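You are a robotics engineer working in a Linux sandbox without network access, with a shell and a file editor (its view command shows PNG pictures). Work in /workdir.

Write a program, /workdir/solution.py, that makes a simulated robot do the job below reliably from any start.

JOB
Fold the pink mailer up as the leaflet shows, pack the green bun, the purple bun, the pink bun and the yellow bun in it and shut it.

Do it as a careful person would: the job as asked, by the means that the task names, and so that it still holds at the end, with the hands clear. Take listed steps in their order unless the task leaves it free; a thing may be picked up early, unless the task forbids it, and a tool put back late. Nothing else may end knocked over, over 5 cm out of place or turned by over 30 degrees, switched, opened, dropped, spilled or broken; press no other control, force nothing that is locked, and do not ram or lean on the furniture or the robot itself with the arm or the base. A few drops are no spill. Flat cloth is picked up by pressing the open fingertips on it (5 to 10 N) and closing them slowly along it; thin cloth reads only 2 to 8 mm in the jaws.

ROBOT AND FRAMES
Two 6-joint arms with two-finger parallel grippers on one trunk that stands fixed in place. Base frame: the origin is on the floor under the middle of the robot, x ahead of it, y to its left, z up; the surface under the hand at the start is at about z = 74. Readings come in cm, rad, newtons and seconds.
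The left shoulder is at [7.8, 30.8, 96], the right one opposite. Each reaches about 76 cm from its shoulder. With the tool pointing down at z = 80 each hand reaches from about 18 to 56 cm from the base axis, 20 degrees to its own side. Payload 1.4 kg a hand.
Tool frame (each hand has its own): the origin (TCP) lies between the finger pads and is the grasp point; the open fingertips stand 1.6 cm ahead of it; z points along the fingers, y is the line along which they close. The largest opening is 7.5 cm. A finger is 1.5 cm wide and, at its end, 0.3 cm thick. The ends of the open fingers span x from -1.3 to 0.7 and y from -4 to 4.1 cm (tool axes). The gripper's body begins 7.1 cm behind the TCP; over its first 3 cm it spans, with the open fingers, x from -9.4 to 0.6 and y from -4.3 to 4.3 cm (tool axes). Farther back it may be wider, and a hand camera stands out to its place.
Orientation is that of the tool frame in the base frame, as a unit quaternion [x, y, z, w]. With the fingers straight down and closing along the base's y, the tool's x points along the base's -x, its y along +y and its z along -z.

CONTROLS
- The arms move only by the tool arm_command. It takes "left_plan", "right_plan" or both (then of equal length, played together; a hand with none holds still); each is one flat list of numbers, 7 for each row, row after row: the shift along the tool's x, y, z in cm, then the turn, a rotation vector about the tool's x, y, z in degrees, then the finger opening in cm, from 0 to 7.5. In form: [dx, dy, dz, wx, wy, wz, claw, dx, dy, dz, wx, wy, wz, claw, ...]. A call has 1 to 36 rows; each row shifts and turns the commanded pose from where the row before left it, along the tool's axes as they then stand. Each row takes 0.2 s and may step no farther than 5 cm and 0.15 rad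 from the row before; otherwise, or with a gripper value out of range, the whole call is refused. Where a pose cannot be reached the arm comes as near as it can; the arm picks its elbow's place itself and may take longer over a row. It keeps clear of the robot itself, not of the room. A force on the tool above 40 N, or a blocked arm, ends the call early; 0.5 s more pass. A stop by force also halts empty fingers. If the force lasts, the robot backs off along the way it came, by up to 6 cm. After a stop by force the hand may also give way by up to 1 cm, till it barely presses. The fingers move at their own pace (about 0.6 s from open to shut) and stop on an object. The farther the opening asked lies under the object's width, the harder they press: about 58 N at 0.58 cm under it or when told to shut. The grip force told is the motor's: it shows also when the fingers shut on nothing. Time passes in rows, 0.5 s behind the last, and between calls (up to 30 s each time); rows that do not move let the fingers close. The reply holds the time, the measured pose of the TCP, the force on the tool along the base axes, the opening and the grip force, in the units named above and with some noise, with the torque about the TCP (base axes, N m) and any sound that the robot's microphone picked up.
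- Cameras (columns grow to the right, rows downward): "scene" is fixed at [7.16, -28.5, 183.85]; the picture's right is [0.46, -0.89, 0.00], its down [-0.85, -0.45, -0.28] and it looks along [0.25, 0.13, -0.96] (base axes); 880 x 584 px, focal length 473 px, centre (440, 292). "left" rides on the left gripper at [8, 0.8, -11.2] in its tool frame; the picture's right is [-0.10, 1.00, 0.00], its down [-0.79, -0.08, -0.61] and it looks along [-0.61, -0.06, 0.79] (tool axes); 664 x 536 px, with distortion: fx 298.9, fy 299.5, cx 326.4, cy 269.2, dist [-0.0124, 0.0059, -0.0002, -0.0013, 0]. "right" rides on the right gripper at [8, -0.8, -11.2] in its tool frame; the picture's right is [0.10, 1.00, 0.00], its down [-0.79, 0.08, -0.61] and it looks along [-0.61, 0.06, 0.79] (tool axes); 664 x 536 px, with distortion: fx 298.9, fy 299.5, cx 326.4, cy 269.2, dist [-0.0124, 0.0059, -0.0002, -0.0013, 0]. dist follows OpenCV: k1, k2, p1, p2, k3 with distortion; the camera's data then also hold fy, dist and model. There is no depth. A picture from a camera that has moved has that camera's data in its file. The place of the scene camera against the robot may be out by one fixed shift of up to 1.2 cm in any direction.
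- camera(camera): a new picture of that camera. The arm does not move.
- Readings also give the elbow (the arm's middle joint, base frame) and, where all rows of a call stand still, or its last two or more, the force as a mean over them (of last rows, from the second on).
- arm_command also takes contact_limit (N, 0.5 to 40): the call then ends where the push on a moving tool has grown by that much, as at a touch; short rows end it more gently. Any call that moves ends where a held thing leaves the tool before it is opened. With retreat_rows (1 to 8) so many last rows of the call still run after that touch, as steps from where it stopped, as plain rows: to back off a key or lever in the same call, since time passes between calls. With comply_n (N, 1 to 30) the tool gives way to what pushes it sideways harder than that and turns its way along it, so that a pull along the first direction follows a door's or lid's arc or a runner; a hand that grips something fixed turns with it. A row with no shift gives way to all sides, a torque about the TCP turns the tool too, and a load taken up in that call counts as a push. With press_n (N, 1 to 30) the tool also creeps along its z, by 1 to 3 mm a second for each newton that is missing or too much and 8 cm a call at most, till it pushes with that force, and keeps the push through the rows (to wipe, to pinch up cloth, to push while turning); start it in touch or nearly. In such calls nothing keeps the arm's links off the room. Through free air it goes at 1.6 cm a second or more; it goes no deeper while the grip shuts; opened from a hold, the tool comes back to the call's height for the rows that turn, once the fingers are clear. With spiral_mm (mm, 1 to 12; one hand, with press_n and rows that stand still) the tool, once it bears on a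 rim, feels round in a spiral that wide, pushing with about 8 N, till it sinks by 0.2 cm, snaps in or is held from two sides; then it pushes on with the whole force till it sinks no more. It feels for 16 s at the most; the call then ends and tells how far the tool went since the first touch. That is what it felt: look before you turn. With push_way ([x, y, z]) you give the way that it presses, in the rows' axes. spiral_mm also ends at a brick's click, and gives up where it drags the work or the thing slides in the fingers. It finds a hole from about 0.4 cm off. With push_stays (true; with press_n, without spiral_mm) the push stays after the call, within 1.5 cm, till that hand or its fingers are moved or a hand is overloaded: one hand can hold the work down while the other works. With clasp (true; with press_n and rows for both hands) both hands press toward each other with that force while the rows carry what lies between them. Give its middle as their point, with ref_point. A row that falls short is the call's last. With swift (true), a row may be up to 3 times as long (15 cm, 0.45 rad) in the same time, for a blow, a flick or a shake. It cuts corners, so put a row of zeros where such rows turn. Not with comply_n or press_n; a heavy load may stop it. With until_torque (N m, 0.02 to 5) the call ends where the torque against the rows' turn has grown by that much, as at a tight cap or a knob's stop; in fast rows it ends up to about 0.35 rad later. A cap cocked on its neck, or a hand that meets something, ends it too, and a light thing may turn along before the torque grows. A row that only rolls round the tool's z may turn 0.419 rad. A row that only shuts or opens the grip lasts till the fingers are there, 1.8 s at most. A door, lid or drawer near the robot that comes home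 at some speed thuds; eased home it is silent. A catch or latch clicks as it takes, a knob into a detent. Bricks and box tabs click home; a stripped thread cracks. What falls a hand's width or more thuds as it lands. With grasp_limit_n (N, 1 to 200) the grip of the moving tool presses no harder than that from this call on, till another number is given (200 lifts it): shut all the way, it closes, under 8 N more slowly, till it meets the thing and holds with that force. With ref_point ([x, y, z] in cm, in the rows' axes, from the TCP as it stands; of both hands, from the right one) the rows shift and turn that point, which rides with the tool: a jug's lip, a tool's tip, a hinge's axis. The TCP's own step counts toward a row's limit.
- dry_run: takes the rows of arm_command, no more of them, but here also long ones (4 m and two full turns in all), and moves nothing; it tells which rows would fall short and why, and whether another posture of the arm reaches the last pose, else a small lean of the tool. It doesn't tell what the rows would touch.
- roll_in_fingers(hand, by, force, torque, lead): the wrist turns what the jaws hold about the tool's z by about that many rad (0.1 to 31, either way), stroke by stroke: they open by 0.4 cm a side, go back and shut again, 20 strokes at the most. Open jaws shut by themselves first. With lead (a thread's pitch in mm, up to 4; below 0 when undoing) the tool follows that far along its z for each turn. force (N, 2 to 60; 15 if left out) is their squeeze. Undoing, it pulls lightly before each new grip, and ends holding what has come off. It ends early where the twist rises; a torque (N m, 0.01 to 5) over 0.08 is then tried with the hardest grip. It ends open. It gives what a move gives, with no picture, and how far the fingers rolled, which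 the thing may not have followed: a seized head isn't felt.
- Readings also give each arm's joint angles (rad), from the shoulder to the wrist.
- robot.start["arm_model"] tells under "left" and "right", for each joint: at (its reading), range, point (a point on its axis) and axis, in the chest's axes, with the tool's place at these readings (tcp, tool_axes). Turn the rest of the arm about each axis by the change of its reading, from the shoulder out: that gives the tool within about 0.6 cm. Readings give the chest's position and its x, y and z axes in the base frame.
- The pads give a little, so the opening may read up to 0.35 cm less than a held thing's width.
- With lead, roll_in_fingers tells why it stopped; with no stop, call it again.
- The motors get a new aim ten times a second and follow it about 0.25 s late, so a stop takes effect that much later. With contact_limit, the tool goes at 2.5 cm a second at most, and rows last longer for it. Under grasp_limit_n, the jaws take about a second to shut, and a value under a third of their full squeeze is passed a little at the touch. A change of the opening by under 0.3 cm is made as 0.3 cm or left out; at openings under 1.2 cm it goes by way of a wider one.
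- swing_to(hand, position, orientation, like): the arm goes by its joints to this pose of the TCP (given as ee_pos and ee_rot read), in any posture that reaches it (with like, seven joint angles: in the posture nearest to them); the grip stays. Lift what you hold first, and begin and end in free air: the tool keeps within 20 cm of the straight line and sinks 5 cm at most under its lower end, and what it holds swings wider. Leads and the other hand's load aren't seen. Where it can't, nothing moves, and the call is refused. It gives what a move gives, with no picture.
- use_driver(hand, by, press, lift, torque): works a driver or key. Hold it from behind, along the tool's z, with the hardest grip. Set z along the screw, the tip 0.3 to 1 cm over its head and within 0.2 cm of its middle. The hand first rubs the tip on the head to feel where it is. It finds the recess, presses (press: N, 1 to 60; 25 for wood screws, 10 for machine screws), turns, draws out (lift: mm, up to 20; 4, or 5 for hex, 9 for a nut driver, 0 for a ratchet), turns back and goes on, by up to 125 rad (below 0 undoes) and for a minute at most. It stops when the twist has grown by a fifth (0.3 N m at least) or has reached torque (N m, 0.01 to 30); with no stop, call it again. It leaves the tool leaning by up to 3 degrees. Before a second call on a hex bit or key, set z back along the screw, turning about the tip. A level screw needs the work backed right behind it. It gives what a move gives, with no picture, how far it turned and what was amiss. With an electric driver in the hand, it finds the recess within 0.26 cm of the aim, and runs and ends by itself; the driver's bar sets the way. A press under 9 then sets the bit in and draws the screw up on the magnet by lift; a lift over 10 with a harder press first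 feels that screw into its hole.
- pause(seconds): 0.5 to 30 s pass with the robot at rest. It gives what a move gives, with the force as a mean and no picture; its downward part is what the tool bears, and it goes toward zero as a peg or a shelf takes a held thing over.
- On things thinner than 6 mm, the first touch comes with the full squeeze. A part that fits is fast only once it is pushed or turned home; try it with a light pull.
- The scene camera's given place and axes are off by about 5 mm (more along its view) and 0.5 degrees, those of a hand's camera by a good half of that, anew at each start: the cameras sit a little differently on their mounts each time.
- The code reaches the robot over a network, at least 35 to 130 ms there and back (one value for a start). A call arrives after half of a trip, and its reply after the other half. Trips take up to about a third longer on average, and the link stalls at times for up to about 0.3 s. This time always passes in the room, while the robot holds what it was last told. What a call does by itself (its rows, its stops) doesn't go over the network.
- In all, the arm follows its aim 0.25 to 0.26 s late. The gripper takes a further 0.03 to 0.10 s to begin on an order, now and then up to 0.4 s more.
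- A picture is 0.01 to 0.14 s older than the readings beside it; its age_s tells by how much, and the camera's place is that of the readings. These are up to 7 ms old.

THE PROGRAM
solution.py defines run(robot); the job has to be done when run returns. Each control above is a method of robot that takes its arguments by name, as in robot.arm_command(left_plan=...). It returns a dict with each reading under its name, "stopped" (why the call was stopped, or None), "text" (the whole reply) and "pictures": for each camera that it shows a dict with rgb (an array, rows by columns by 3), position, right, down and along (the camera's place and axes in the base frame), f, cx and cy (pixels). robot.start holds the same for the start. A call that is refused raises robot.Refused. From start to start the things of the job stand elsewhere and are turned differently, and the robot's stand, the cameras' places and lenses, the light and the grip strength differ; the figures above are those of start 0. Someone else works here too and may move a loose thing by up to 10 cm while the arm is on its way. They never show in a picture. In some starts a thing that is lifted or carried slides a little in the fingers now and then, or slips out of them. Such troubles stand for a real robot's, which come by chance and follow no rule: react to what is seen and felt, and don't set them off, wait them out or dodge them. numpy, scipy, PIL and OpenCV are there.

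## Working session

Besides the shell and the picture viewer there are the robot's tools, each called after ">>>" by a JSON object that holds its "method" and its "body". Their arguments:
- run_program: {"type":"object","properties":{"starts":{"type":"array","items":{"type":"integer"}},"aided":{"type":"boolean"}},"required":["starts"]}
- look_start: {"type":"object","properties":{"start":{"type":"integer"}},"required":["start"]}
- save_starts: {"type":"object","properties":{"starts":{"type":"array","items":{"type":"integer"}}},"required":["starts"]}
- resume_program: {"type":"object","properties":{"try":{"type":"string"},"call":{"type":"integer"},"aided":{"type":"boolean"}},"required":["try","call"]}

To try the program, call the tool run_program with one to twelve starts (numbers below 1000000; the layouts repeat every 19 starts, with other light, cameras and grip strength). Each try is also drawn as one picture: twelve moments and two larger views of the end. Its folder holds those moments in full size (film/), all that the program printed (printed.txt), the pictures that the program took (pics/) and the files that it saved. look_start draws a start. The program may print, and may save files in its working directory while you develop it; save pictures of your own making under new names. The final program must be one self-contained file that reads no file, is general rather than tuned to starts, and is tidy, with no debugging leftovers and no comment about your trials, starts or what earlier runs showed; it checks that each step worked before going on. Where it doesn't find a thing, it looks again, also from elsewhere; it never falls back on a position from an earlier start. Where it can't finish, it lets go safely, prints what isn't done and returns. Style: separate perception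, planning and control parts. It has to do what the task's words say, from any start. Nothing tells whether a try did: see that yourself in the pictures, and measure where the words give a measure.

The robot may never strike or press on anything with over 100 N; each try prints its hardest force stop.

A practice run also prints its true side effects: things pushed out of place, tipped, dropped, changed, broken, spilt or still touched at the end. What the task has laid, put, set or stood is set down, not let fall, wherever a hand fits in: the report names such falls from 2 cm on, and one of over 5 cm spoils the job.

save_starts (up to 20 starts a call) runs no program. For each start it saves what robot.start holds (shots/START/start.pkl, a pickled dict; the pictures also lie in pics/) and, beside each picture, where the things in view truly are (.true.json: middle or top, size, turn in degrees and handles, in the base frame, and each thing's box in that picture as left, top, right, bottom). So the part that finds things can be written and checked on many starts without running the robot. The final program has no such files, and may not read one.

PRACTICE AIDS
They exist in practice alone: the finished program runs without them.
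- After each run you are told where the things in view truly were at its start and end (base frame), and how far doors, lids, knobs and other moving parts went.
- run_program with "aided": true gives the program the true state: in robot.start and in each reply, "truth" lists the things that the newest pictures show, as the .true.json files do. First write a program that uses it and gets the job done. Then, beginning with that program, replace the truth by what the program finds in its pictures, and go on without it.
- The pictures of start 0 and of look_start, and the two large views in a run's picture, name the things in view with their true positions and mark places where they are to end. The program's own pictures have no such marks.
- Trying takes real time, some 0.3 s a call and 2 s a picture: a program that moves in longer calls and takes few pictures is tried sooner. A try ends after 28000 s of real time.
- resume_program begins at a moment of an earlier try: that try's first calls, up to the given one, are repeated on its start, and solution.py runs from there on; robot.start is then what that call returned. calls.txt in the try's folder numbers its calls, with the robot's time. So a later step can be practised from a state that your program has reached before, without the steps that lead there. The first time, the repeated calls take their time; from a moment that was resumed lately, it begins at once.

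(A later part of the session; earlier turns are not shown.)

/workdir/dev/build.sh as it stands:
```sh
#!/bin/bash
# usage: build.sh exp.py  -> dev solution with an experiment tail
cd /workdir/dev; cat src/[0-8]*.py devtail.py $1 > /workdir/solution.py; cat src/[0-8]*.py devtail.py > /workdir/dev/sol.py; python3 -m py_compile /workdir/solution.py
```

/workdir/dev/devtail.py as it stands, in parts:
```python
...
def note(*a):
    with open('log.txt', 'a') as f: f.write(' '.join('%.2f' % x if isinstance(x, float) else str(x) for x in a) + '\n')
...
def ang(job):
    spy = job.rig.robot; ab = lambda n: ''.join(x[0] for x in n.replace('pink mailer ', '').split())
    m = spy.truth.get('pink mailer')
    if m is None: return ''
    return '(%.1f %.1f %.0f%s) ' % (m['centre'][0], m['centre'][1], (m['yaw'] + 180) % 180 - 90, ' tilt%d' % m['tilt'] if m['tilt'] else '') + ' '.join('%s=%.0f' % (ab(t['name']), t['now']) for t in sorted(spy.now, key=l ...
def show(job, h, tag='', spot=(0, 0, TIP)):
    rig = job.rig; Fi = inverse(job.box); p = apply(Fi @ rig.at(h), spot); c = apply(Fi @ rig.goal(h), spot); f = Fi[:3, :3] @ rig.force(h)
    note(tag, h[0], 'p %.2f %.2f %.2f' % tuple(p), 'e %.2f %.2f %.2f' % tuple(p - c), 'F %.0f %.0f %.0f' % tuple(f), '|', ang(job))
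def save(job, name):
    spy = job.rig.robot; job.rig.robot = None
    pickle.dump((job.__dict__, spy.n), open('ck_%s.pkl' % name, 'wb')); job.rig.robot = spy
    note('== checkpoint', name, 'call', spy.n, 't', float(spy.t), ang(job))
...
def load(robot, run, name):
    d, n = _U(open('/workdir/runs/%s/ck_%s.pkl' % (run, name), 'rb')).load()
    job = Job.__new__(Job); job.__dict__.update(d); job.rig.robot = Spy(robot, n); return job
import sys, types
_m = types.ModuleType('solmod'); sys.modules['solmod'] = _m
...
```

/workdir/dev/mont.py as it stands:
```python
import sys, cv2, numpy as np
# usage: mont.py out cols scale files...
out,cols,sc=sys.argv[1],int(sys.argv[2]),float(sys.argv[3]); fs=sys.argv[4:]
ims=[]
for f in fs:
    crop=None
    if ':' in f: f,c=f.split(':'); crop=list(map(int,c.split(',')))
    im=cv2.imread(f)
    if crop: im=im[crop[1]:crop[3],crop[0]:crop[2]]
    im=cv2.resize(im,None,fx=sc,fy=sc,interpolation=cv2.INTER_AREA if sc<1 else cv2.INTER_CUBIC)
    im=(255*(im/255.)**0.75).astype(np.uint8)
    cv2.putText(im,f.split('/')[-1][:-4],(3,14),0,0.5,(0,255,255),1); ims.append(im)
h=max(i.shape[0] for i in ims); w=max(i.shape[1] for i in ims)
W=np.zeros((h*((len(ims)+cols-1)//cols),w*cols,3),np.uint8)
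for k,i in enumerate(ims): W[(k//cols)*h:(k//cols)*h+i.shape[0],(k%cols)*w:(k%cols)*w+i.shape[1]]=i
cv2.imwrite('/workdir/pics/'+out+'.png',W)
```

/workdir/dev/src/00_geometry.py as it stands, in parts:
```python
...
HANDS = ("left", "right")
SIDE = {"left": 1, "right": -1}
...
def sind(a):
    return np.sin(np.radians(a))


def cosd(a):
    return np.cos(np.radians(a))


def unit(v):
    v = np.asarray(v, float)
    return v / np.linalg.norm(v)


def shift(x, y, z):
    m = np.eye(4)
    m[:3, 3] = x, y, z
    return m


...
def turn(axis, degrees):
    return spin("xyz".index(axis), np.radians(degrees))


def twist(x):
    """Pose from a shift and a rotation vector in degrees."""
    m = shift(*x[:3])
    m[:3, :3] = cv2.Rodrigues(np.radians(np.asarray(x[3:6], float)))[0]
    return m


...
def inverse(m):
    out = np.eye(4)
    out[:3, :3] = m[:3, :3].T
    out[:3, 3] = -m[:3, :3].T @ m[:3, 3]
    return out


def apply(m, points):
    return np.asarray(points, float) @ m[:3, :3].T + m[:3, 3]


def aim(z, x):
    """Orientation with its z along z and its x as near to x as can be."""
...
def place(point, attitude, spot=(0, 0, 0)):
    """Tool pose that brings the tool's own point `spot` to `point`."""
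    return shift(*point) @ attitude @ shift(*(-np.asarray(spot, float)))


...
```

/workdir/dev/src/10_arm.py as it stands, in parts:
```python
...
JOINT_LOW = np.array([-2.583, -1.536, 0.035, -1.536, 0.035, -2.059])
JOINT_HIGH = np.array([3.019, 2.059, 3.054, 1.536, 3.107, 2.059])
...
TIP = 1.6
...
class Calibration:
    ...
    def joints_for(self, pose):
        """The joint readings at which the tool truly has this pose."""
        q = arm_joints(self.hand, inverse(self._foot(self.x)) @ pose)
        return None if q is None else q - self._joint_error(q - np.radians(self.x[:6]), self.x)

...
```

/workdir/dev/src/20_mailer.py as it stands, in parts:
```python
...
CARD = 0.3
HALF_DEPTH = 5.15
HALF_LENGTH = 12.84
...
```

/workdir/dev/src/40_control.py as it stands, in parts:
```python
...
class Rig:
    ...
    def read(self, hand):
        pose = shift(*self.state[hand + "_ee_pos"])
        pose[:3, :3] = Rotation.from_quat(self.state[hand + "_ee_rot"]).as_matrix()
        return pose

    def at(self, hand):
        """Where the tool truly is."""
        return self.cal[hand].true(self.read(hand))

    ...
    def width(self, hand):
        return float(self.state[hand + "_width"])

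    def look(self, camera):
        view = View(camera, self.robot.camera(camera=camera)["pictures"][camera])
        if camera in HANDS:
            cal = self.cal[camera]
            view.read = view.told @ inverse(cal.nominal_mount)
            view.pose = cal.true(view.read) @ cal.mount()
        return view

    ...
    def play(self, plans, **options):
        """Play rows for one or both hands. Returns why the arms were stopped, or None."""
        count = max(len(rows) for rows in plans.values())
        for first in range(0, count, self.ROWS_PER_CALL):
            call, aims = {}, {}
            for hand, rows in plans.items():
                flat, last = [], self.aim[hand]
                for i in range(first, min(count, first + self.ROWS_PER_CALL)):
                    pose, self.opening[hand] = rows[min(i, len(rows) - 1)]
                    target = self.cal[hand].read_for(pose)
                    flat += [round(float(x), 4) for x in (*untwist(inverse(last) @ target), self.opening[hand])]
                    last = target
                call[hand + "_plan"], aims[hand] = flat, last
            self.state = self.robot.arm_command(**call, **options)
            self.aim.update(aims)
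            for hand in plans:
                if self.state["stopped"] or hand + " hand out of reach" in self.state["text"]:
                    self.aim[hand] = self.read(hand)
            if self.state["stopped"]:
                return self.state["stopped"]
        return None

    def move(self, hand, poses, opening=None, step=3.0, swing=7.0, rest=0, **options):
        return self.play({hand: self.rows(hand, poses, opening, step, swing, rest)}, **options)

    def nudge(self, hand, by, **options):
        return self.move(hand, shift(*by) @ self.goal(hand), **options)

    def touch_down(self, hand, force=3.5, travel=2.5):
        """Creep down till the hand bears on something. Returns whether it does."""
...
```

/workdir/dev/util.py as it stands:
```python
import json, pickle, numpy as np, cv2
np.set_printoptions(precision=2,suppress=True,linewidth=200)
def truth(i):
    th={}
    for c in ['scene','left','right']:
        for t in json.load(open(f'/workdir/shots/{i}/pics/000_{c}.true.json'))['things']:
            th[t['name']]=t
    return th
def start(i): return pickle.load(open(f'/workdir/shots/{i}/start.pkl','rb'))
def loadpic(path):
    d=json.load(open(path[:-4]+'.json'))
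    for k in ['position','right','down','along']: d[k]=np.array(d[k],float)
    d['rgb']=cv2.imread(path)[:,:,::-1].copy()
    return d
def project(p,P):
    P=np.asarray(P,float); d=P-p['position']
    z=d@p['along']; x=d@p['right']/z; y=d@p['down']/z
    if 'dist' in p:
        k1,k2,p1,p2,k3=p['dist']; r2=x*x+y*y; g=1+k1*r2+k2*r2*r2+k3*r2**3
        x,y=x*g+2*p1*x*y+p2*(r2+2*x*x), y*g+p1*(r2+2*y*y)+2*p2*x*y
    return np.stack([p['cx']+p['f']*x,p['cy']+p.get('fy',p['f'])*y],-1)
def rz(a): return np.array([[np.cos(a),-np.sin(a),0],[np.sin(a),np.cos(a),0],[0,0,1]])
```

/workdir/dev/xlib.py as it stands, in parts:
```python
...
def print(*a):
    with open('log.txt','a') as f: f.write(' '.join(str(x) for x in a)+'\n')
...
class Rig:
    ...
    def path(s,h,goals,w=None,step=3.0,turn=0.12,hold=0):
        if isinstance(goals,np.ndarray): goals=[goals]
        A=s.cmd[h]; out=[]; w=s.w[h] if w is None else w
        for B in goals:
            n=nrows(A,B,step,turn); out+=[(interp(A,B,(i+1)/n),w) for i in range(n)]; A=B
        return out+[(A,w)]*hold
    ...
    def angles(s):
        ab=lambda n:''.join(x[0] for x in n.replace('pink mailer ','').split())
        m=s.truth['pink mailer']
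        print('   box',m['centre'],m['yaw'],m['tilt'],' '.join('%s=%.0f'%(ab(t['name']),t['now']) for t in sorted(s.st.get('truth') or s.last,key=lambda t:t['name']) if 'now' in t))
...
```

View /workdir/pics/leaflet.png

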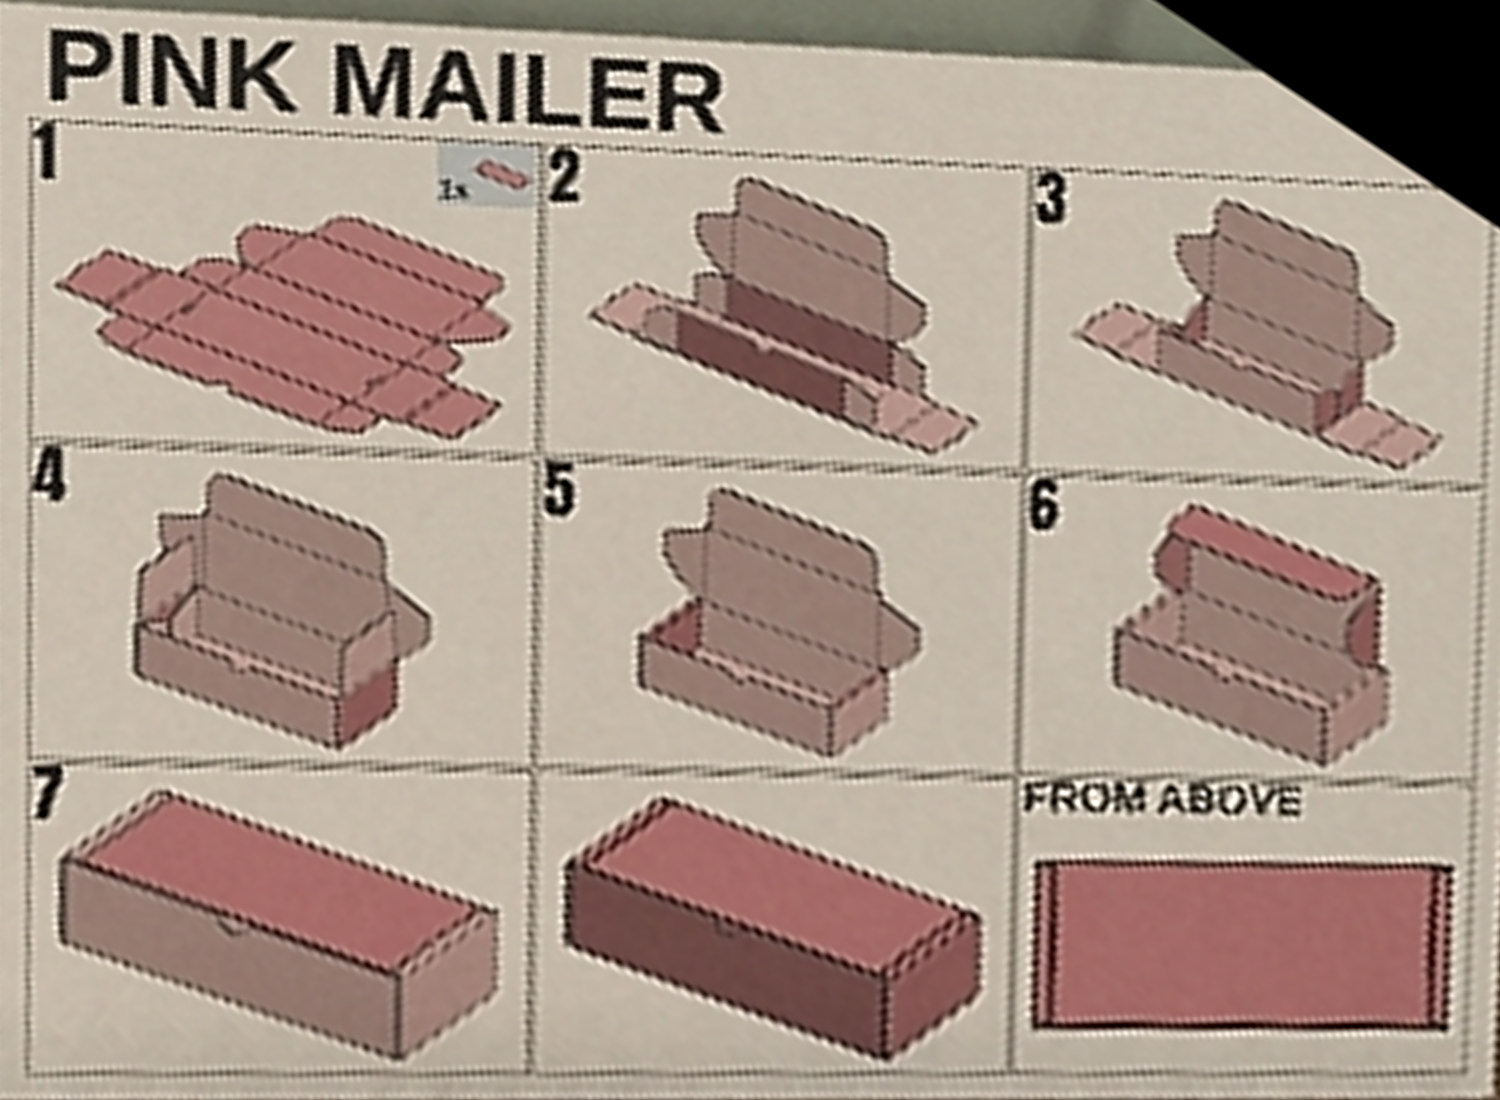

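```bash
cd /workdir; python3 - <<'E'
import sys; sys.path.insert(0,'dev')
from util import *
for i in range(19):
    th=truth(i); m=th['pink mailer']; c=np.array(m['centre']); yaw=(m['yaw']+180)%180-90
    R=rz(np.radians(yaw))
    print(i, '%.0f %.0f yaw %.0f'%(c[0],c[1],yaw), ' | '.join('%s (%.0f,%.0f) box(%.0f,%.0f)'%(n[:2],*th[n+' bun']['centre'][:2],*(R.T@(np.array(th[n+' bun']['centre'])-c))[:2]) for n in ['green','purple','pink','yellow'] if n+' bun' in th))
th=truth(0)
for k,v in th.items():
    if 'handles' in v:
        m=th['pink mailer']; c=np.array(m['centre']); c[2]=74; R=rz(np.radians(m['yaw']+90)); print(k, R.T@(np.array(v['handles'][0])-c))
E
ls runs/010_start13 runs/009_start10; cat runs/010_start13/log.txt | tail -40
```

```text
0 30 -4 yaw -9 gr (46,16) box(12,23) | pu (47,32) box(11,39) | pi (49,-38) box(24,-31) | ye (25,-44) box(0,-40)
1 39 -9 yaw 11 gr (60,18) box(25,23) | pu (34,32) box(2,41) | pi (68,-42) box(22,-38) | ye (28,-41) box(-17,-29)
2 31 -13 yaw -12 gr (58,16) box(20,34) | pu (42,17) box(5,31) | pi (40,-38) box(13,-23) | ye (45,-58) box(23,-41)
3 30 -8 yaw -30 gr (53,20) box(6,35) | pu (36,23) box(-10,30) | pi (50,-45) box(35,-23) | ye (31,-48) box(21,-35)
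4 25 6 yaw -14 gr (32,38) box(-0,33) | pu (45,27) box(14,25) | pi (28,-24) box(11,-29) | ye (25,-43) box(12,-47)
5 39 -12 yaw 14 gr (47,13) box(14,22) | pu (62,20) box(30,26) | pi (34,-45) box(-13,-31) | ye (45,-49) box(-3,-37)
6 31 8 yaw -28 gr (52,30) box(9,29) | pu (25,33) box(-17,19) | pi (47,-27) box(30,-23) | ye (27,-26) box(12,-32)
7 38 -9 yaw -22 gr (56,30) box(1,43) | pu (60,17) box(10,33) | pi (66,-34) box(35,-12) | ye (53,-44) box(27,-27)
8 36 -22 yaw -2 gr (55,15) box(17,37) | pu (34,20) box(-4,42) | pi (42,-54) box(7,-32) | ye (66,-39) box(30,-16)
9 34 0 yaw -18 gr (32,31) box(-11,29) | pu (58,24) box(15,29) | pi (48,-28) box(22,-23) | ye (39,-46) box(19,-43)
10 41 2 yaw -16 gr (76,28) box(26,35) | pu (50,37) box(-2,37) | pi (64,-38) box(33,-31) | ye (58,-25) box(23,-21)
11 27 -11 yaw 4 gr (19,20) box(-6,31) | pu (35,18) box(10,28) | pi (57,-37) box(28,-28) | ye (33,-43) box(4,-33)
12 29 -6 yaw 27 gr (29,19) box(11,22) | pu (32,27) box(17,28) | pi (50,-30) box(8,-31) | ye (33,-42) box(-13,-34)
13 32 1 yaw 16 gr (35,26) box(10,23) | pu (44,35) box(21,29) | pi (62,-26) box(21,-35) | ye (50,-32) box(8,-37)
14 39 -11 yaw -15 gr (55,18) box(8,32) | pu (67,16) box(20,33) | pi (56,-38) box(24,-22) | ye (45,-38) box(13,-25)
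15 28 -6 yaw 13 gr (27,33) box(8,38) | pu (50,18) box(27,19) | pi (19,-45) box(-18,-36) | ye (52,-30) box(18,-29)
16 36 8 yaw 17 gr (36,40) box(9,30) | pu (53,38) box(25,23) | pi (51,-31) box(3,-42) | ye (29,-26) box(-16,-30)
17 38 9 yaw -24 gr (26,40) box(-24,23) | pu (40,39) box(-11,27) | pi (24,-23) box(-0,-35) | ye (40,-30) box(18,-36)
18 36 9 yaw 8 gr (41,48) box(10,38) | pu (51,37) box(19,26) | pi (55,-26) box(14,-38) | ye (44,-42) box(0,-52)
pink mailer right back ear [  7.76 -16.39   0.1 ]
pink mailer right inner wall [  0.04 -25.2    0.1 ]
pink mailer right lid wing [ 17.46 -16.27   0.1 ]
pink mailer right front ear [ -7.73 -16.41   0.1 ]
pink mailer tuck flap [26.22  0.    0.1 ]
runs/009_start10:
calls.txt
film
film.png
log.txt
pics
printed.txt
solution.py

runs/010_start13:
calls.txt
film
film.png
log.txt
pics
printed.txt
solution.py
z0 -0.11481538821848858
3 r p -2.88 -22.80 4.57 e -0.08 -1.36 -0.40 F -1 -4 -0 | riw=6 row=5 rwt=6
5 r p -2.83 -22.03 6.69 e -0.03 -1.25 -0.28 F -1 -3 0 | riw=11 row=10 rwt=12
7 r p -2.81 -19.97 8.79 e -0.01 -0.23 -0.18 F 1 -0 -1 | rwt=1
(-20, 7) r p -2.85 -18.12 8.97 e -0.05 -0.23 -0.11 F 0 -1 -1 | rwt=1
(-18, 6.5) r p -2.85 -16.11 8.60 e -0.05 -0.22 0.02 F -1 -1 0 | rwt=1
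(-16, 5.5) r p -2.78 -13.92 7.63 e 0.02 -0.04 0.05 F 1 -1 1 | rwt=1
(-15, 5) r p -2.87 -13.10 7.16 e -0.07 -0.21 0.08 F -0 -0 1 | rwt=1
   back r p -2.73 -17.00 6.91 e 0.07 -0.11 -0.17 F 1 0 -0 | rwt=1
(-13, 5) r p -2.81 -11.07 7.20 e -0.01 -0.19 0.12 F -1 0 0 | rwt=1
   back r p -2.83 -14.95 6.99 e -0.03 -0.06 -0.09 F 1 0 -1 | rwt=1
(-11.5, 4.5) r p -2.91 -9.50 6.54 e -0.11 -0.11 -0.04 F -1 -0 0 | rwt=1
   back r p -2.79 -13.44 6.40 e 0.01 -0.05 -0.18 F 0 0 -0 | rwt=1
(-10, 4) r p -2.84 -7.92 5.98 e -0.04 -0.04 -0.10 F -1 -0 0 | rwt=1
   back r p -2.75 -11.76 5.85 e 0.05 0.13 -0.23 F 1 1 -1 | rwt=1
(-8.5, 3) r p -3.00 -6.38 4.99 e -0.20 0.01 -0.09 F -0 -0 0 | rwt=1
   back r p -2.90 -10.38 4.78 e -0.10 0.01 -0.30 F 1 0 -1 | rwt=1
wait 2 r p -2.90 -10.38 4.78 e -0.10 0.01 -0.30 F 1 0 -0 | rwt=1
wait 10 r p -2.91 -10.40 4.79 e -0.11 -0.01 -0.29 F 0 0 -0 | rwt=1
wait 30 r p -2.89 -10.41 4.82 e -0.09 -0.02 -0.26 F 0 0 -0 | rwt=1
```

```bash
cd /workdir/dev; cat >> src/20_mailer.py <<'E'

def _hinges():
    """Each panel's parent, the way in which it lies out when flat, and how far out its crease is."""
    table = {"front": ("base", (-1, 0), HALF_DEPTH), "back": ("base", (1, 0), HALF_DEPTH),
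             "lid": ("back", (1, 0), 11.43), "tuck": ("lid", (1, 0), 21.41)}
    for side, s in SIDE.items():
        table.update({side + " front ear": ("front", (0, s), 12.5), side + " back ear": ("back", (0, s), 12.5),
                      side + " wing": ("lid", (0, s), 11.7), side + " outer": ("base", (0, s), HALF_LENGTH),
                      side + " top": (side + " outer", (0, s), 19.14), side + " inner": (side + " top", (0, s), 19.8)})
    return table


HINGES = _hinges()


def crease(name, angle):
    """How a panel is moved against its parent when it is folded by this angle."""
    _, (x, y), far = HINGES[name]
    centre = np.array([x * far, y * far, CARD / 2])
    return shift(*centre) @ twist((0, 0, 0, y * angle, -x * angle, 0)) @ shift(*-centre)


class Mailer:
    """Where the mailer stands and how far each crease is folded."""

    def __init__(self, pose, angles=None):
        self.pose = pose
        self.angles = dict(dict.fromkeys(HINGES, 0.0), **(angles or {}))

    def folded(self, changes):
        return Mailer(self.pose, dict(self.angles, **changes))

    def frame(self, name):
        """Takes a panel's points from the flat blank to the base frame."""
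        return self.pose if name == "base" else self.frame(HINGES[name][0]) @ crease(name, self.angles[name])

E
cat >> devtail.py <<'E'
TN = {'front': 'front wall', 'back': 'back wall', 'lid': 'lid', 'tuck': 'tuck flap'}
for _s in HANDS: TN.update({_s+' front ear': _s+' front ear', _s+' back ear': _s+' back ear', _s+' wing': _s+' lid wing', _s+' outer': _s+' outer wall', _s+' top': _s+' wall top', _s+' inner': _s+' inner wall'})
def tang(job):
    tr = job.rig.robot.truth
    return {k: float(tr['pink mailer '+v]['now']) for k, v in TN.items() if 'pink mailer '+v in tr}
E
python3 - <<'E'
s=open('devtail.py').read()
# move class registration to the end
i=s.index('import sys, types'); j=s.index('TN = {')
s=s[:i]+s[j:]+s[i:j]
open('devtail.py','w').write(s)
E
cat > e2.py <<'E'
def lean(d, e, x):
    return aim(np.array([d[0]*cosd(e), d[1]*cosd(e), -sind(e)]), x)
def run(robot):
    job = load(robot, '012_start10', 'cal'); rig = job.rig; B = job.box
    down = aim((0,0,-1),(-1,0,0)); T=(0,0,TIP)
    rig.move('left', [B@place((0,6,6),down,T), B@place((0,6,0.7),down,T)], 0)
    rig.touch_down('left'); rig.nudge('left',(0,0,-0.6),rest=2); show(job,'left','hold')
    h='right'; w=5; sp=(0,-w/2,TIP); att=lean((0,1),80,(-1,0,0)); X=-2.8
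    rig.move(h,[B@place((X,-27,6),att,sp),B@place((X,-27,0.5),att,sp)],w)
    rig.look(h)
    rig.touch_down(h); show(job,h,'table',sp)
    z0=apply(inverse(B)@rig.at(h),sp)[2]
    def go(y,z,a=att,step=0.6,tag='go',spot=sp,**k):
        rig.move(h,B@place((X,y,z),a,spot),step=step,rest=1,**k); show(job,h,tag,spot)
    go(-27,z0+0.03); go(-25.5,z0+0.03); go(-24.6,z0+0.03)
    for th in (5,10,15,20,27,35,43,50):
        r=6.8-1.2
        go(-19.14-6.8*cosd(th)+1.25, z0+6.8*sind(th), tag='arc %d'%th)
    go(-28,5.5,tag='release',step=1.5)
    rig.robot.pause(seconds=5); note(ang(job))
    # go under and push
    att=lean((0,1),45,(-1,0,0)); w=0; sp=T
    rig.move(h,B@place((X,-29,3),att,T),0); go(-28,0.5,att,spot=T)
    for y,z in ((-25,0.5),(-23,0.8),(-21,1.5),(-19,2.5)):
        go(y,z,att,1.0,spot=T)
    for th in (35,50,65,80,95,110,125):
        e=min(88,max(45,th-20)); 
        a=lean((0,1),45,(-1,0,0))
        go(-12.84-5.3*cosd(th),0.15+5.3*sind(th),a,1.0,'push %d'%th,T)
        go(-12.84-5.3*cosd(th)-5,max(0.6,5.3*sind(th)-2.5),a,1.0,'  back',T)
    rig.robot.pause(seconds=10); note(ang(job)); rig.look('scene')
E
./build.sh e2.py
```

```text
(no output)
```

>>> {"method": "resume_program", "body": {"try": "012_start10", "call": 23, "aided": true}}

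```text
start 10: the program ran to its end; ended at 101 s after 44 calls; force stops 1, the hardest at 40 N; side effects: bun mailer is still touched; picture: runs/013_start10/film.png
truly, at the start (base frame, cm): pink mailer middle [41.0, 1.7, 74.1], turned -106.0 degrees; green bun middle [75.7, 27.8, 76.0], turned 62.0 degrees; pink mailer inside top [41.4, 1.6, 74.3], turned -106.0 degrees; purple bun middle [49.6, 37.4, 76.0], turned -148.0 degrees; pink bun middle [64.3, -37.5, 76.0], turned -14.0 degrees; yellow bun middle [57.8, -24.8, 76.0], turned -115.0 degrees; pink mailer right front ear middle [29.1, -10.2, 74.1], turned to -0.0 degrees (shut 90.0, open 0.0); pink mailer right outer wall middle [36.6, -13.7, 74.1], turned to -0.0 degrees (shut 90.0, open 0.0); pink mailer right wall top middle [35.6, -17.0, 74.1], turned to -0.0 degrees (shut 90.0, open 0.0); pink mailer right inner wall middle [34.7, -20.3, 74.1], turned to -0.0 degrees (shut 90.0, open 0.0); pink mailer front wall middle [33.1, 4.0, 74.1], turned to 0.0 degrees (shut 90.0, open 0.0); pink mailer left front ear middle [37.3, 18.1, 74.1], turned to -0.0 degrees (shut 90.0, open 0.0); pink mailer right back ear middle [44.8, -14.7, 74.1], turned to 0.0 degrees (shut 90.0, open 0.0); pink mailer left outer wall middle [45.5, 17.1, 74.1], turned to -0.0 degrees (shut 90.0, open 0.0); pink mailer back wall middle [49.0, -0.6, 74.1], turned to -0.0 degrees (shut 90.0, open 0.0); pink mailer left wall top middle [46.4, 20.4, 74.1], turned to -0.0 degrees (shut 90.0, open 0.0)
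truly, at the end (base frame, cm): pink mailer middle [43.8, 8.1, 74.1], turned -109.0 degrees; green bun middle [75.7, 27.8, 76.0], turned 62.0 degrees; pink mailer inside top [44.2, 7.9, 74.3], turned -109.0 degrees; purple bun middle [49.6, 37.4, 76.0], turned -148.0 degrees; pink bun middle [64.3, -37.5, 76.0], turned -14.0 degrees; yellow bun middle [57.8, -24.8, 76.0], turned -115.0 degrees; pink mailer right inner wall middle [36.4, -13.5, 74.9], turned to 2.4 degrees (shut 90.0, open 0.0); pink mailer right wall top middle [37.5, -10.4, 74.2], turned to 8.3 degrees (shut 90.0, open 0.0); pink mailer front wall middle [35.9, 10.7, 74.2], turned to 0.1 degrees (shut 90.0, open 0.0); pink mailer right outer wall middle [38.6, -7.1, 74.2], turned to 0.2 degrees (shut 90.0, open 0.0); pink mailer back wall middle [51.7, 5.4, 74.1], turned to 0.0 degrees (shut 90.0, open 0.0); pink mailer right front ear middle [31.3, -3.3, 74.2], turned to 0.0 degrees (shut 90.0, open 0.0); pink mailer right back ear middle [46.8, -8.5, 74.2], turned to 0.1 degrees (shut 90.0, open 0.0); pink mailer left outer wall middle [48.9, 23.2, 74.2], turned to 0.0 degrees (shut 90.0, open 0.0); pink mailer left front ear middle [40.8, 24.7, 74.2], turned to 0.0 degrees (shut 90.0, open 0.0); pink mailer lid middle [59.4, 2.8, 74.1], turned to -0.0 degrees (shut 90.0, open 0.0)
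truly, parts that move: pink mailer right front ear turns from 90 (shut) to 0 (open) degrees: -0 at the start, -0 to -0 on the way, 0 at the end; pink mailer right outer wall turns from 90 (shut) to 0 (open) degrees: -0 at the start, -0 to 5.7 on the way, 0.2 at the end; pink mailer right wall top turns from 90 (shut) to 0 (open) degrees: -0 at the start, -0 to 24.6 on the way, 8.3 at the end; pink mailer right inner wall turns from 90 (shut) to 0 (open) degrees: -0 at the start, -0.5 to 15.6 on the way, 2.4 at the end; pink mailer front wall turns from 90 (shut) to 0 (open) degrees: 0 at the start, 0 to 0.1 on the way, 0.1 at the end; pink mailer left front ear turns from 90 (shut) to 0 (open) degrees: -0 at the start, -0 to -0 on the way, 0 at the end; pink mailer right back ear turns from 90 (shut) to 0 (open) degrees: 0 at the start, 0 to 0.1 on the way, 0.1 at the end; pink mailer left outer wall turns from 90 (shut) to 0 (open) degrees: -0 at the start, -0 to 0.1 on the way, 0 at the end
```

```bash
cd /workdir; d=$(ls -d runs/* | tail -1); echo $d; cat $d/log.txt
```

```text
runs/013_start10
hold l p -0.09 5.96 0.28 e -0.10 -0.04 0.68 F -1 0 12 | (41.0 1.7 -16) 
table r p -3.01 -27.18 -0.02 e -0.21 -0.18 0.23 F -0 -1 11 | (41.0 1.7 -16) 
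go r p -3.01 -27.12 0.06 e -0.21 -0.12 0.06 F -1 -0 0 | (41.0 1.7 -16) 
go r p -2.79 -25.80 0.14 e 0.01 -0.30 0.14 F -0 -2 -0 | (41.0 1.7 -16) 
go r p -2.85 -25.71 0.03 e -0.05 -1.11 0.02 F 1 -5 4 | (41.0 1.7 -16) 
arc 5 r p -2.80 -25.71 0.39 e -0.00 -1.05 -0.17 F 1 -3 0 | (41.0 1.7 -16) row=1
arc 10 r p -2.80 -25.69 0.92 e -0.00 -1.10 -0.24 F 1 -4 -1 | (41.0 1.7 -16) riw=1 row=2 rwt=1
arc 15 r p -2.80 -25.61 1.48 e -0.00 -1.15 -0.26 F -0 -3 -2 | (41.0 1.7 -16) riw=2 row=4 rwt=3
arc 20 r p -2.83 -25.52 2.06 e -0.03 -1.24 -0.24 F 1 -3 -1 | (41.0 1.7 -16) riw=4 row=5 rwt=4
arc 27 r p -2.88 -25.30 2.91 e -0.08 -1.35 -0.16 F 0 -4 -1 | (41.0 1.7 -16) riw=7 row=5 rwt=7
arc 35 r p -2.89 -24.98 3.65 e -0.09 -1.52 -0.23 F 2 -5 0 | (41.0 1.7 -16) riw=10 row=6 rwt=11
arc 43 r p -2.92 -24.52 4.37 e -0.12 -1.66 -0.24 F 0 -4 1 | (41.0 1.8 -16) riw=14 row=6 rwt=15
arc 50 r p -2.94 -23.85 5.11 e -0.14 -1.59 -0.07 F 0 -4 2 | (41.0 1.8 -16) riw=16 row=4 rwt=25
release r p -2.96 -28.04 5.41 e -0.16 -0.04 -0.09 F 0 -0 -0 | (41.0 1.8 -16) rwt=6
(41.0 1.8 -16) rwt=6
go r p -2.76 -27.97 0.46 e 0.04 0.03 -0.04 F -0 -1 0 | (41.0 1.8 -16) rwt=6
go r p -2.91 -25.63 0.15 e -0.11 -0.63 -0.35 F 1 -11 7 | (41.0 1.8 -16) rwt=5
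  !! call 49 ['stopped in row 4 (right hand): the force on the tool passed its limit at 40 N (the readings are from after the stop); the commanded pose is now the measured one']
go r p -3.08 -25.13 0.30 e 0.00 0.00 0.00 F 0 -1 0 | (41.4 2.8 -17) riw=2 rwt=8
go r p -2.89 -21.50 1.07 e -0.09 -0.50 -0.43 F 1 -2 0 | (42.5 5.2 -17) riw=5 rwt=12
go r p -3.15 -19.39 2.12 e -0.35 -0.39 -0.38 F -0 -2 -1 | (43.2 6.9 -18) riw=6 row=3 rwt=14
push 35 r p -3.16 -17.47 2.69 e -0.36 -0.29 -0.50 F 0 -3 0 | (43.8 8.1 -19) riw=9 row=5 rwt=17
  back r p -2.58 -22.33 0.28 e 0.22 -0.15 -0.32 F -0 0 0 | (43.8 8.1 -19) riw=2 rwt=8
push 50 r p -2.89 -16.38 3.90 e -0.09 -0.13 -0.31 F 0 0 -1 | (43.8 8.1 -19) riw=2 rwt=8
  back r p -2.67 -21.31 1.20 e 0.13 -0.07 -0.36 F 0 1 1 | (43.8 8.1 -19) riw=2 rwt=8
push 65 r p -3.04 -15.17 4.59 e -0.24 -0.08 -0.37 F 1 -0 -0 | (43.8 8.1 -19) riw=2 rwt=8
  back r p -2.66 -20.23 2.14 e 0.14 -0.15 -0.16 F -0 0 -0 | (43.8 8.1 -19) riw=2 rwt=8
push 80 r p -2.95 -13.80 4.96 e -0.15 -0.04 -0.41 F 1 1 -1 | (43.8 8.1 -19) riw=2 rwt=8
  back r p -2.51 -18.90 2.56 e 0.29 -0.14 -0.16 F 0 1 1 | (43.8 8.1 -19) riw=2 rwt=8
push 95 r p -2.67 -12.34 5.09 e 0.13 0.04 -0.34 F -0 0 1 | (43.8 8.1 -19) riw=2 rwt=8
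  back r p -2.46 -17.51 2.48 e 0.34 -0.14 -0.30 F -0 0 1 | (43.8 8.1 -19) riw=2 rwt=8
push 110 r p -2.79 -11.22 4.88 e 0.01 -0.19 -0.25 F -1 0 -0 | (43.8 8.1 -19) riw=2 rwt=8
  back r p -2.61 -16.09 2.14 e 0.19 -0.06 -0.34 F 0 1 1 | (43.8 8.1 -19) riw=2 rwt=8
push 125 r p -2.95 -9.97 3.98 e -0.15 -0.17 -0.51 F 0 -0 -0 | (43.8 8.1 -19) riw=2 rwt=8
  back r p -2.68 -14.92 1.41 e 0.13 -0.11 -0.43 F 1 -1 1 | (43.8 8.1 -19) riw=2 rwt=8
(43.8 8.1 -19) riw=2 rwt=8
```

```bash
cd /workdir/dev; python3 - <<'E'
s=open('src/40_control.py').read()
s=s.replace('''            for hand in plans:
                if self.state["stopped"] or hand''','''            for hand in HANDS:
                if self.state["stopped"] or hand''')
open('src/40_control.py','w').write(s)
s=open('devtail.py').read()
s=s.replace('import sys, types','''def lean(d, e, x):
    return aim(np.array([d[0]*cosd(e), d[1]*cosd(e), -sind(e)]), x)
T=(0,0,TIP)
def qok(job,h,pose):
    q=job.rig.cal[h].joints_for(pose)
    return q is not None and bool(((q>JOINT_LOW)&(q<JOINT_HIGH)).all())
import sys, types''')
open('devtail.py','w').write(s)
E
cat > e3.py <<'E'
def run(robot):
    job = load(robot, '012_start10', 'cal'); rig = job.rig; B = job.box
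    # holder
    att=lean((0,-1),55,(-1,0,0))
    rig.move('left', [B@place((-3,9,6),att,T), B@place((-3,9,0.9),att,T)], 0)
    rig.touch_down('left'); rig.nudge('left',(0,0,-0.8),rest=2); show(job,'left','hold')
    # wing pinch
    h='right'; c=np.array([16.25,-15.6-0.7,0]); d=unit((5.9,-1.25,0)); x=np.array([d[1],-d[0],0])
    att=aim((0,0,-1),x)
    note('ok',qok(job,h,B@place(c,att,T)))
    rig.move(h,[B@place(c+(0,0,6),att,T),B@place(c+(0,0,0.7),att,T)],7.5)
    rig.look(h); rig.touch_down(h); show(job,h,'table')
    z0=apply(inverse(B)@rig.at(h),T)[2]
    g=place(c+(0,0,z0+0.03),att,T)
    rig.move(h,B@g,rest=1); show(job,h,'level')
    rig.move(h,B@g,0,rest=6,grasp_limit_n=10); show(job,h,'grip %.2f'%rig.width(h)); rig.look(h)
    for th in (3,6,10,15,20,30,40,50,60,70):
        p=B@crease('back',th)@g
        rig.move(h,p,rest=1,step=1); show(job,h,'th %d w %.2f ok %d'%(th,rig.width(h),qok(job,h,p)))
        if th in (30,70): rig.look(h); rig.look('scene')
    rig.move(h,p,7.5,rest=4); show(job,h,'open')
    rig.move(h,p@shift(0,0,-4),rest=2); rig.look('scene'); show(job,h,'away')
    rig.robot.pause(seconds=10); note(ang(job)); rig.robot.pause(seconds=30); note(ang(job))
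E
./build.sh e3.py
```

```text
(no output)
```

>>> {"method": "resume_program", "body": {"try": "012_start10", "call": 23, "aided": true}}

```text
start 10: the program ran to its end; ended at 101 s after 33 calls; force stops 0; side effects: bun mailer is still touched; picture: runs/014_start10/film.png
truly, at the start (base frame, cm): pink mailer middle [41.0, 1.7, 74.1], turned -106.0 degrees; green bun middle [75.7, 27.8, 76.0], turned 62.0 degrees; pink mailer inside top [41.4, 1.6, 74.3], turned -106.0 degrees; purple bun middle [49.6, 37.4, 76.0], turned -148.0 degrees; pink bun middle [64.3, -37.5, 76.0], turned -14.0 degrees; yellow bun middle [57.8, -24.8, 76.0], turned -115.0 degrees; pink mailer right front ear middle [29.1, -10.2, 74.1], turned to -0.0 degrees (shut 90.0, open 0.0); pink mailer right outer wall middle [36.6, -13.7, 74.1], turned to -0.0 degrees (shut 90.0, open 0.0); pink mailer right wall top middle [35.6, -17.0, 74.1], turned to -0.0 degrees (shut 90.0, open 0.0); pink mailer right inner wall middle [34.7, -20.3, 74.1], turned to -0.0 degrees (shut 90.0, open 0.0); pink mailer front wall middle [33.1, 4.0, 74.1], turned to 0.0 degrees (shut 90.0, open 0.0); pink mailer left front ear middle [37.3, 18.1, 74.1], turned to -0.0 degrees (shut 90.0, open 0.0); pink mailer right back ear middle [44.8, -14.7, 74.1], turned to 0.0 degrees (shut 90.0, open 0.0); pink mailer left outer wall middle [45.5, 17.1, 74.1], turned to -0.0 degrees (shut 90.0, open 0.0); pink mailer back wall middle [49.0, -0.6, 74.1], turned to -0.0 degrees (shut 90.0, open 0.0); pink mailer left wall top middle [46.4, 20.4, 74.1], turned to -0.0 degrees (shut 90.0, open 0.0)
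truly, at the end (base frame, cm): pink mailer middle [40.7, 1.2, 74.1], turned -107.0 degrees; green bun middle [75.7, 27.8, 76.0], turned 62.0 degrees; pink mailer inside top [41.0, 1.1, 74.3], turned -107.0 degrees; purple bun middle [49.6, 37.4, 76.0], turned -148.0 degrees; pink bun middle [64.3, -37.5, 76.0], turned -14.0 degrees; yellow bun middle [57.8, -24.8, 76.0], turned -115.0 degrees; pink mailer left outer wall middle [45.3, 16.6, 74.2], turned to 0.0 degrees (shut 90.0, open 0.0); pink mailer left front ear middle [37.1, 17.7, 74.2], turned to 0.0 degrees (shut 90.0, open 0.0); pink mailer left wall top middle [46.3, 19.9, 74.2], turned to -0.0 degrees (shut 90.0, open 0.0); pink mailer front wall middle [32.7, 3.6, 74.2], turned to 0.2 degrees (shut 90.0, open 0.0); pink mailer left back ear middle [52.7, 13.0, 74.2], turned to 0.0 degrees (shut 90.0, open 0.0); pink mailer right outer wall middle [36.1, -14.1, 74.2], turned to 0.0 degrees (shut 90.0, open 0.0); pink mailer right back ear middle [44.2, -15.2, 74.2], turned to 0.2 degrees (shut 90.0, open 0.0); pink mailer left inner wall middle [47.2, 23.1, 74.2], turned to -0.0 degrees (shut 90.0, open 0.0); pink mailer right wall top middle [35.1, -17.4, 74.2], turned to -0.0 degrees (shut 90.0, open 0.0); pink mailer right inner wall middle [34.1, -20.7, 74.2], turned to -0.0 degrees (shut 90.0, open 0.0)
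truly, parts that move: pink mailer right front ear turns from 90 (shut) to 0 (open) degrees: -0 at the start, -0 to -0 on the way, -0 at the end; pink mailer right outer wall turns from 90 (shut) to 0 (open) degrees: -0 at the start, -0 to 0.1 on the way, 0 at the end; pink mailer right wall top turns from 90 (shut) to 0 (open) degrees: -0 at the start, -0 to -0 on the way, -0 at the end; pink mailer right inner wall turns from 90 (shut) to 0 (open) degrees: -0 at the start, -0 to -0 on the way, -0 at the end; pink mailer front wall turns from 90 (shut) to 0 (open) degrees: 0 at the start, 0 to 0.2 on the way, 0.2 at the end; pink mailer left front ear turns from 90 (shut) to 0 (open) degrees: -0 at the start, -0 to -0 on the way, 0 at the end; pink mailer right back ear turns from 90 (shut) to 0 (open) degrees: 0 at the start, 0 to 0.2 on the way, 0.2 at the end; pink mailer left outer wall turns from 90 (shut) to 0 (open) degrees: -0 at the start, -0 to -0 on the way, 0 at the end
```

```bash
cd /workdir; d=$(ls -d runs/* | tail -1); echo $d; cat $d/log.txt; ls $d/pics | grep png
```

```text
runs/014_start10
hold l p -3.27 8.67 0.31 e -0.27 -0.33 0.96 F 0 5 12 | (41.0 1.5 -16) 
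ok True
table r p 16.27 -16.30 0.07 e 0.02 -0.00 0.37 F 2 1 6 | (41.0 1.5 -16) 
level r p 16.23 -16.25 0.16 e -0.02 0.05 0.06 F 0 1 1 | (41.0 1.4 -16) 
grip 5.27 r p 16.36 -16.69 0.19 e 0.11 -0.39 0.09 F 2 -0 1 | (40.9 1.4 -16) 
th 3 w 5.20 ok 1 r p 16.35 -16.71 0.61 e 0.11 -0.41 -0.07 F 4 -2 0 | (40.9 1.4 -16) bw=1 rlw=1
th 6 w 5.17 ok 1 r p 16.27 -16.78 1.19 e 0.07 -0.48 -0.07 F 4 -0 1 | (40.8 1.4 -16) bw=2 rlw=4
th 10 w 4.79 ok 1 r p 16.17 -17.02 1.94 e 0.08 -0.72 -0.08 F 0 -2 -1 | (40.8 1.4 -16) bw=4 rlw=7
th 15 w 4.69 ok 1 r p 15.88 -17.14 2.86 e 0.00 -0.84 -0.12 F 2 -1 -1 | (40.8 1.4 -17) bw=7 rlw=11
th 20 w 3.37 ok 1 r p 15.53 -16.63 3.78 e -0.06 -0.33 -0.12 F 0 0 -2 | (40.7 1.4 -17) rlw=2
th 30 w 0.95 ok 1 r p 14.64 -16.46 5.39 e -0.15 -0.16 -0.26 F 0 0 0 | (40.7 1.4 -17) rlw=2
th 40 w 0.00 ok 1 r p 13.46 -16.43 7.13 e -0.22 -0.13 -0.11 F 1 0 -1 | (40.7 1.4 -17) rlw=2
th 50 w 0.00 ok 1 r p 12.22 -16.31 8.58 e -0.10 -0.01 -0.04 F 1 2 -0 | (40.7 1.4 -17) rlw=2
th 60 w 0.00 ok 1 r p 10.60 -16.18 9.73 e -0.14 0.12 -0.00 F 1 1 -0 | (40.7 1.4 -17) rlw=2
th 70 w 0.00 ok 1 r p 8.89 -16.04 10.62 e -0.10 0.26 0.06 F 0 -0 2 | (40.7 1.3 -17) rlw=2
open r p 8.88 -16.15 10.59 e -0.12 0.16 0.03 F 0 0 -0 | (40.7 1.3 -17) rlw=2
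away r p 5.02 -16.18 11.95 e -0.21 0.12 0.02 F -0 -0 -1 | (40.7 1.3 -17) 
(40.7 1.3 -17) 
(40.7 1.2 -17) 
028_right.png
036_right.png
045_right.png
053_right.png
054_scene.png
059_right.png
060_scene.png
063_scene.png
```

```bash
cd /workdir; d=runs/014_start10; python3 dev/mont.py m 2 1 $d/pics/028_right.png $d/pics/036_right.png; ls $d/film
```

```text
00_20s.png
01_26s.png
02_31s.png
03_42s.png
04_49s.png
05_51s.png
06_51s.png
07_56s.png
08_59s.png
09_70s.png
10_100s.png
11_101s.png
```

View /workdir/pics/m.png

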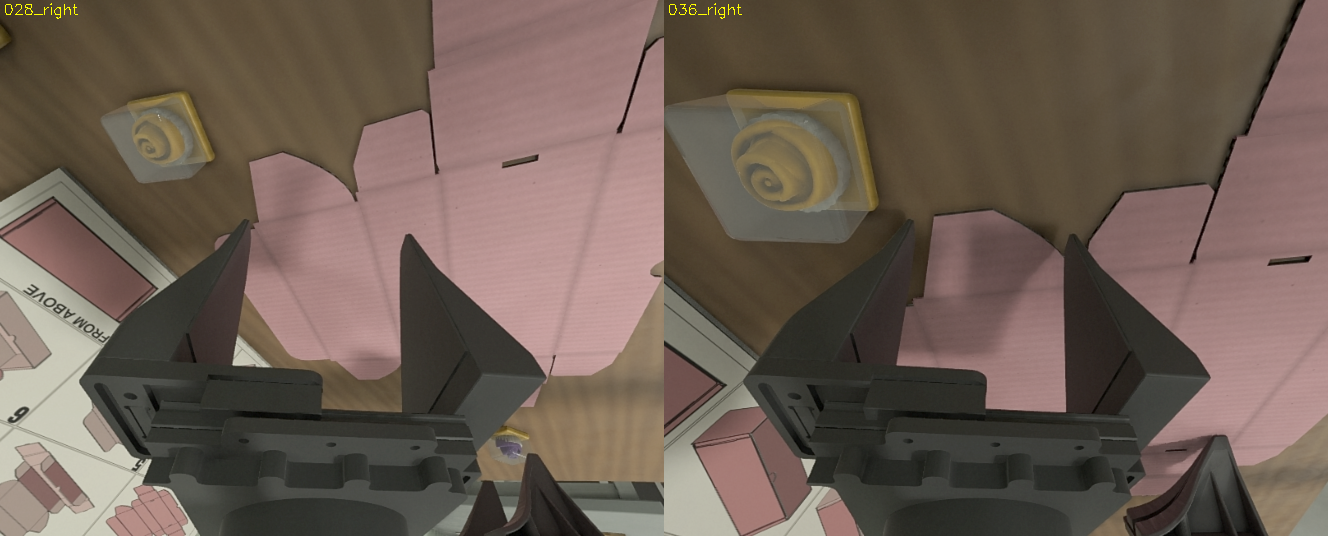

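```bash
cd /workdir/dev; cat > e4.py <<'E'
def hold(job,h,spot,att,push=0.7):
    rig=job.rig; B=job.box; x,y=spot
    rig.move(h, [B@place((x,y,6),att,T), B@place((x,y,0.9),att,T)], 0)
    rig.touch_down(h); rig.nudge(h,(0,0,-push),rest=2); show(job,h,'hold')
def run(robot):
    job = load(robot, '012_start10', 'cal'); rig = job.rig; B = job.box
    hold(job,'left',(-2.5,7),aim((0.15,-0.15,-1),(0,1,0)))
    h='right'; w=5; sp=(0.7,-w/2,TIP); att=turn('x',10)@turn('y',-25)@aim((0,0,-1),(-1,0,0))
    X=22.6
    note('ok',qok(job,h,B@place((X,-12,0),att,sp)), att[:3,2])
    rig.move(h,[B@place((X,-12.3,6),att,sp),B@place((X,-12.3,0.6),att,sp)],w)
    rig.look(h); rig.touch_down(h); show(job,h,'table',sp)
    z0=apply(inverse(B)@rig.at(h),sp)[2]
    rig.move(h,B@place((X,-12.3,z0+0.02),att,sp),rest=1); show(job,h,'level',sp)
    g=place((X,-11.25+1.0,z0+0.02),att,sp)
    rig.move(h,B@g,rest=1,step=0.6); show(job,h,'press',sp)
    for th in (2,5,10,15,20,30,40,50):
        pt=apply(crease('back',th)@g,sp); a=turn('y',-max(0,th-25))@att
        p=B@place(pt,a,sp)
        rig.move(h,p,rest=1,step=1); show(job,h,'th %d ok %d'%(th,qok(job,h,p)),sp)
        if th in (30,50): rig.look(h)
    rig.move(h,B@shift(0,-2,0)@inverse(B)@p,rest=2); rig.look('scene'); show(job,h,'away',sp)
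    rig.robot.pause(seconds=10); note(ang(job)); rig.robot.pause(seconds=30); note(ang(job))
    save(job,'a')
E
./build.sh e4.py
```

```text
(no output)
```

>>> {"method": "resume_program", "body": {"try": "012_start10", "call": 23, "aided": true}}

```text
start 10: the program ran to its end; ended at 92 s after 27 calls; force stops 0; side effects: bun mailer is still touched; picture: runs/015_start10/film.png
truly, at the start (base frame, cm): pink mailer middle [41.0, 1.7, 74.1], turned -106.0 degrees; green bun middle [75.7, 27.8, 76.0], turned 62.0 degrees; pink mailer inside top [41.4, 1.6, 74.3], turned -106.0 degrees; purple bun middle [49.6, 37.4, 76.0], turned -148.0 degrees; pink bun middle [64.3, -37.5, 76.0], turned -14.0 degrees; yellow bun middle [57.8, -24.8, 76.0], turned -115.0 degrees; pink mailer right front ear middle [29.1, -10.2, 74.1], turned to -0.0 degrees (shut 90.0, open 0.0); pink mailer right outer wall middle [36.6, -13.7, 74.1], turned to -0.0 degrees (shut 90.0, open 0.0); pink mailer right wall top middle [35.6, -17.0, 74.1], turned to -0.0 degrees (shut 90.0, open 0.0); pink mailer right inner wall middle [34.7, -20.3, 74.1], turned to -0.0 degrees (shut 90.0, open 0.0); pink mailer front wall middle [33.1, 4.0, 74.1], turned to 0.0 degrees (shut 90.0, open 0.0); pink mailer left front ear middle [37.3, 18.1, 74.1], turned to -0.0 degrees (shut 90.0, open 0.0); pink mailer right back ear middle [44.8, -14.7, 74.1], turned to 0.0 degrees (shut 90.0, open 0.0); pink mailer left outer wall middle [45.5, 17.1, 74.1], turned to -0.0 degrees (shut 90.0, open 0.0); pink mailer back wall middle [49.0, -0.6, 74.1], turned to -0.0 degrees (shut 90.0, open 0.0); pink mailer left wall top middle [46.4, 20.4, 74.1], turned to -0.0 degrees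 (shut 90.0, open 0.0)
truly, at the end (base frame, cm): pink mailer middle [41.1, 1.7, 74.1], turned -106.0 degrees; green bun middle [75.7, 27.8, 76.0], turned 62.0 degrees; pink mailer inside top [41.5, 1.6, 74.3], turned -106.0 degrees; purple bun middle [49.6, 37.4, 76.0], turned -148.0 degrees; pink bun middle [64.3, -37.5, 76.0], turned -14.0 degrees; yellow bun middle [57.8, -24.8, 76.0], turned -115.0 degrees; pink mailer front wall middle [33.2, 4.0, 74.2], turned to 0.0 degrees (shut 90.0, open 0.0); pink mailer left outer wall middle [45.6, 17.1, 74.2], turned to 0.0 degrees (shut 90.0, open 0.0); pink mailer left front ear middle [37.4, 18.1, 74.2], turned to 0.0 degrees (shut 90.0, open 0.0); pink mailer left wall top middle [46.6, 20.4, 74.2], turned to -0.0 degrees (shut 90.0, open 0.0); pink mailer back wall middle [49.1, -0.6, 74.2], turned to -0.0 degrees (shut 90.0, open 0.0); pink mailer left back ear middle [53.1, 13.6, 74.2], turned to 0.0 degrees (shut 90.0, open 0.0); pink mailer right lid wing middle [53.0, -16.3, 74.2], turned to -0.0 degrees (shut 90.0, open 0.0); pink mailer left inner wall middle [47.5, 23.7, 74.2], turned to -0.0 degrees (shut 90.0, open 0.0); pink mailer right back ear middle [44.9, -14.7, 74.2], turned to -0.0 degrees (shut 90.0, open 0.0); pink mailer lid middle [56.9, -2.9, 74.2], turned to 0.1 degrees (shut 90.0, open 0.0)
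truly, parts that move: pink mailer right front ear turns from 90 (shut) to 0 (open) degrees: -0 at the start, -0 to -0 on the way, -0 at the end; pink mailer right outer wall turns from 90 (shut) to 0 (open) degrees: -0 at the start, -0 to -0 on the way, 0 at the end; pink mailer right wall top turns from 90 (shut) to 0 (open) degrees: -0 at the start, -0 to -0 on the way, -0 at the end; pink mailer right inner wall turns from 90 (shut) to 0 (open) degrees: -0 at the start, -0 to -0 on the way, -0 at the end; pink mailer front wall turns from 90 (shut) to 0 (open) degrees: 0 at the start, 0 to 0 on the way, 0 at the end; pink mailer left front ear turns from 90 (shut) to 0 (open) degrees: -0 at the start, -0 to -0 on the way, 0 at the end; pink mailer right back ear turns from 90 (shut) to 0 (open) degrees: 0 at the start, 0 to 0 on the way, -0 at the end; pink mailer left outer wall turns from 90 (shut) to 0 (open) degrees: -0 at the start, -0 to -0 on the way, 0 at the end
```

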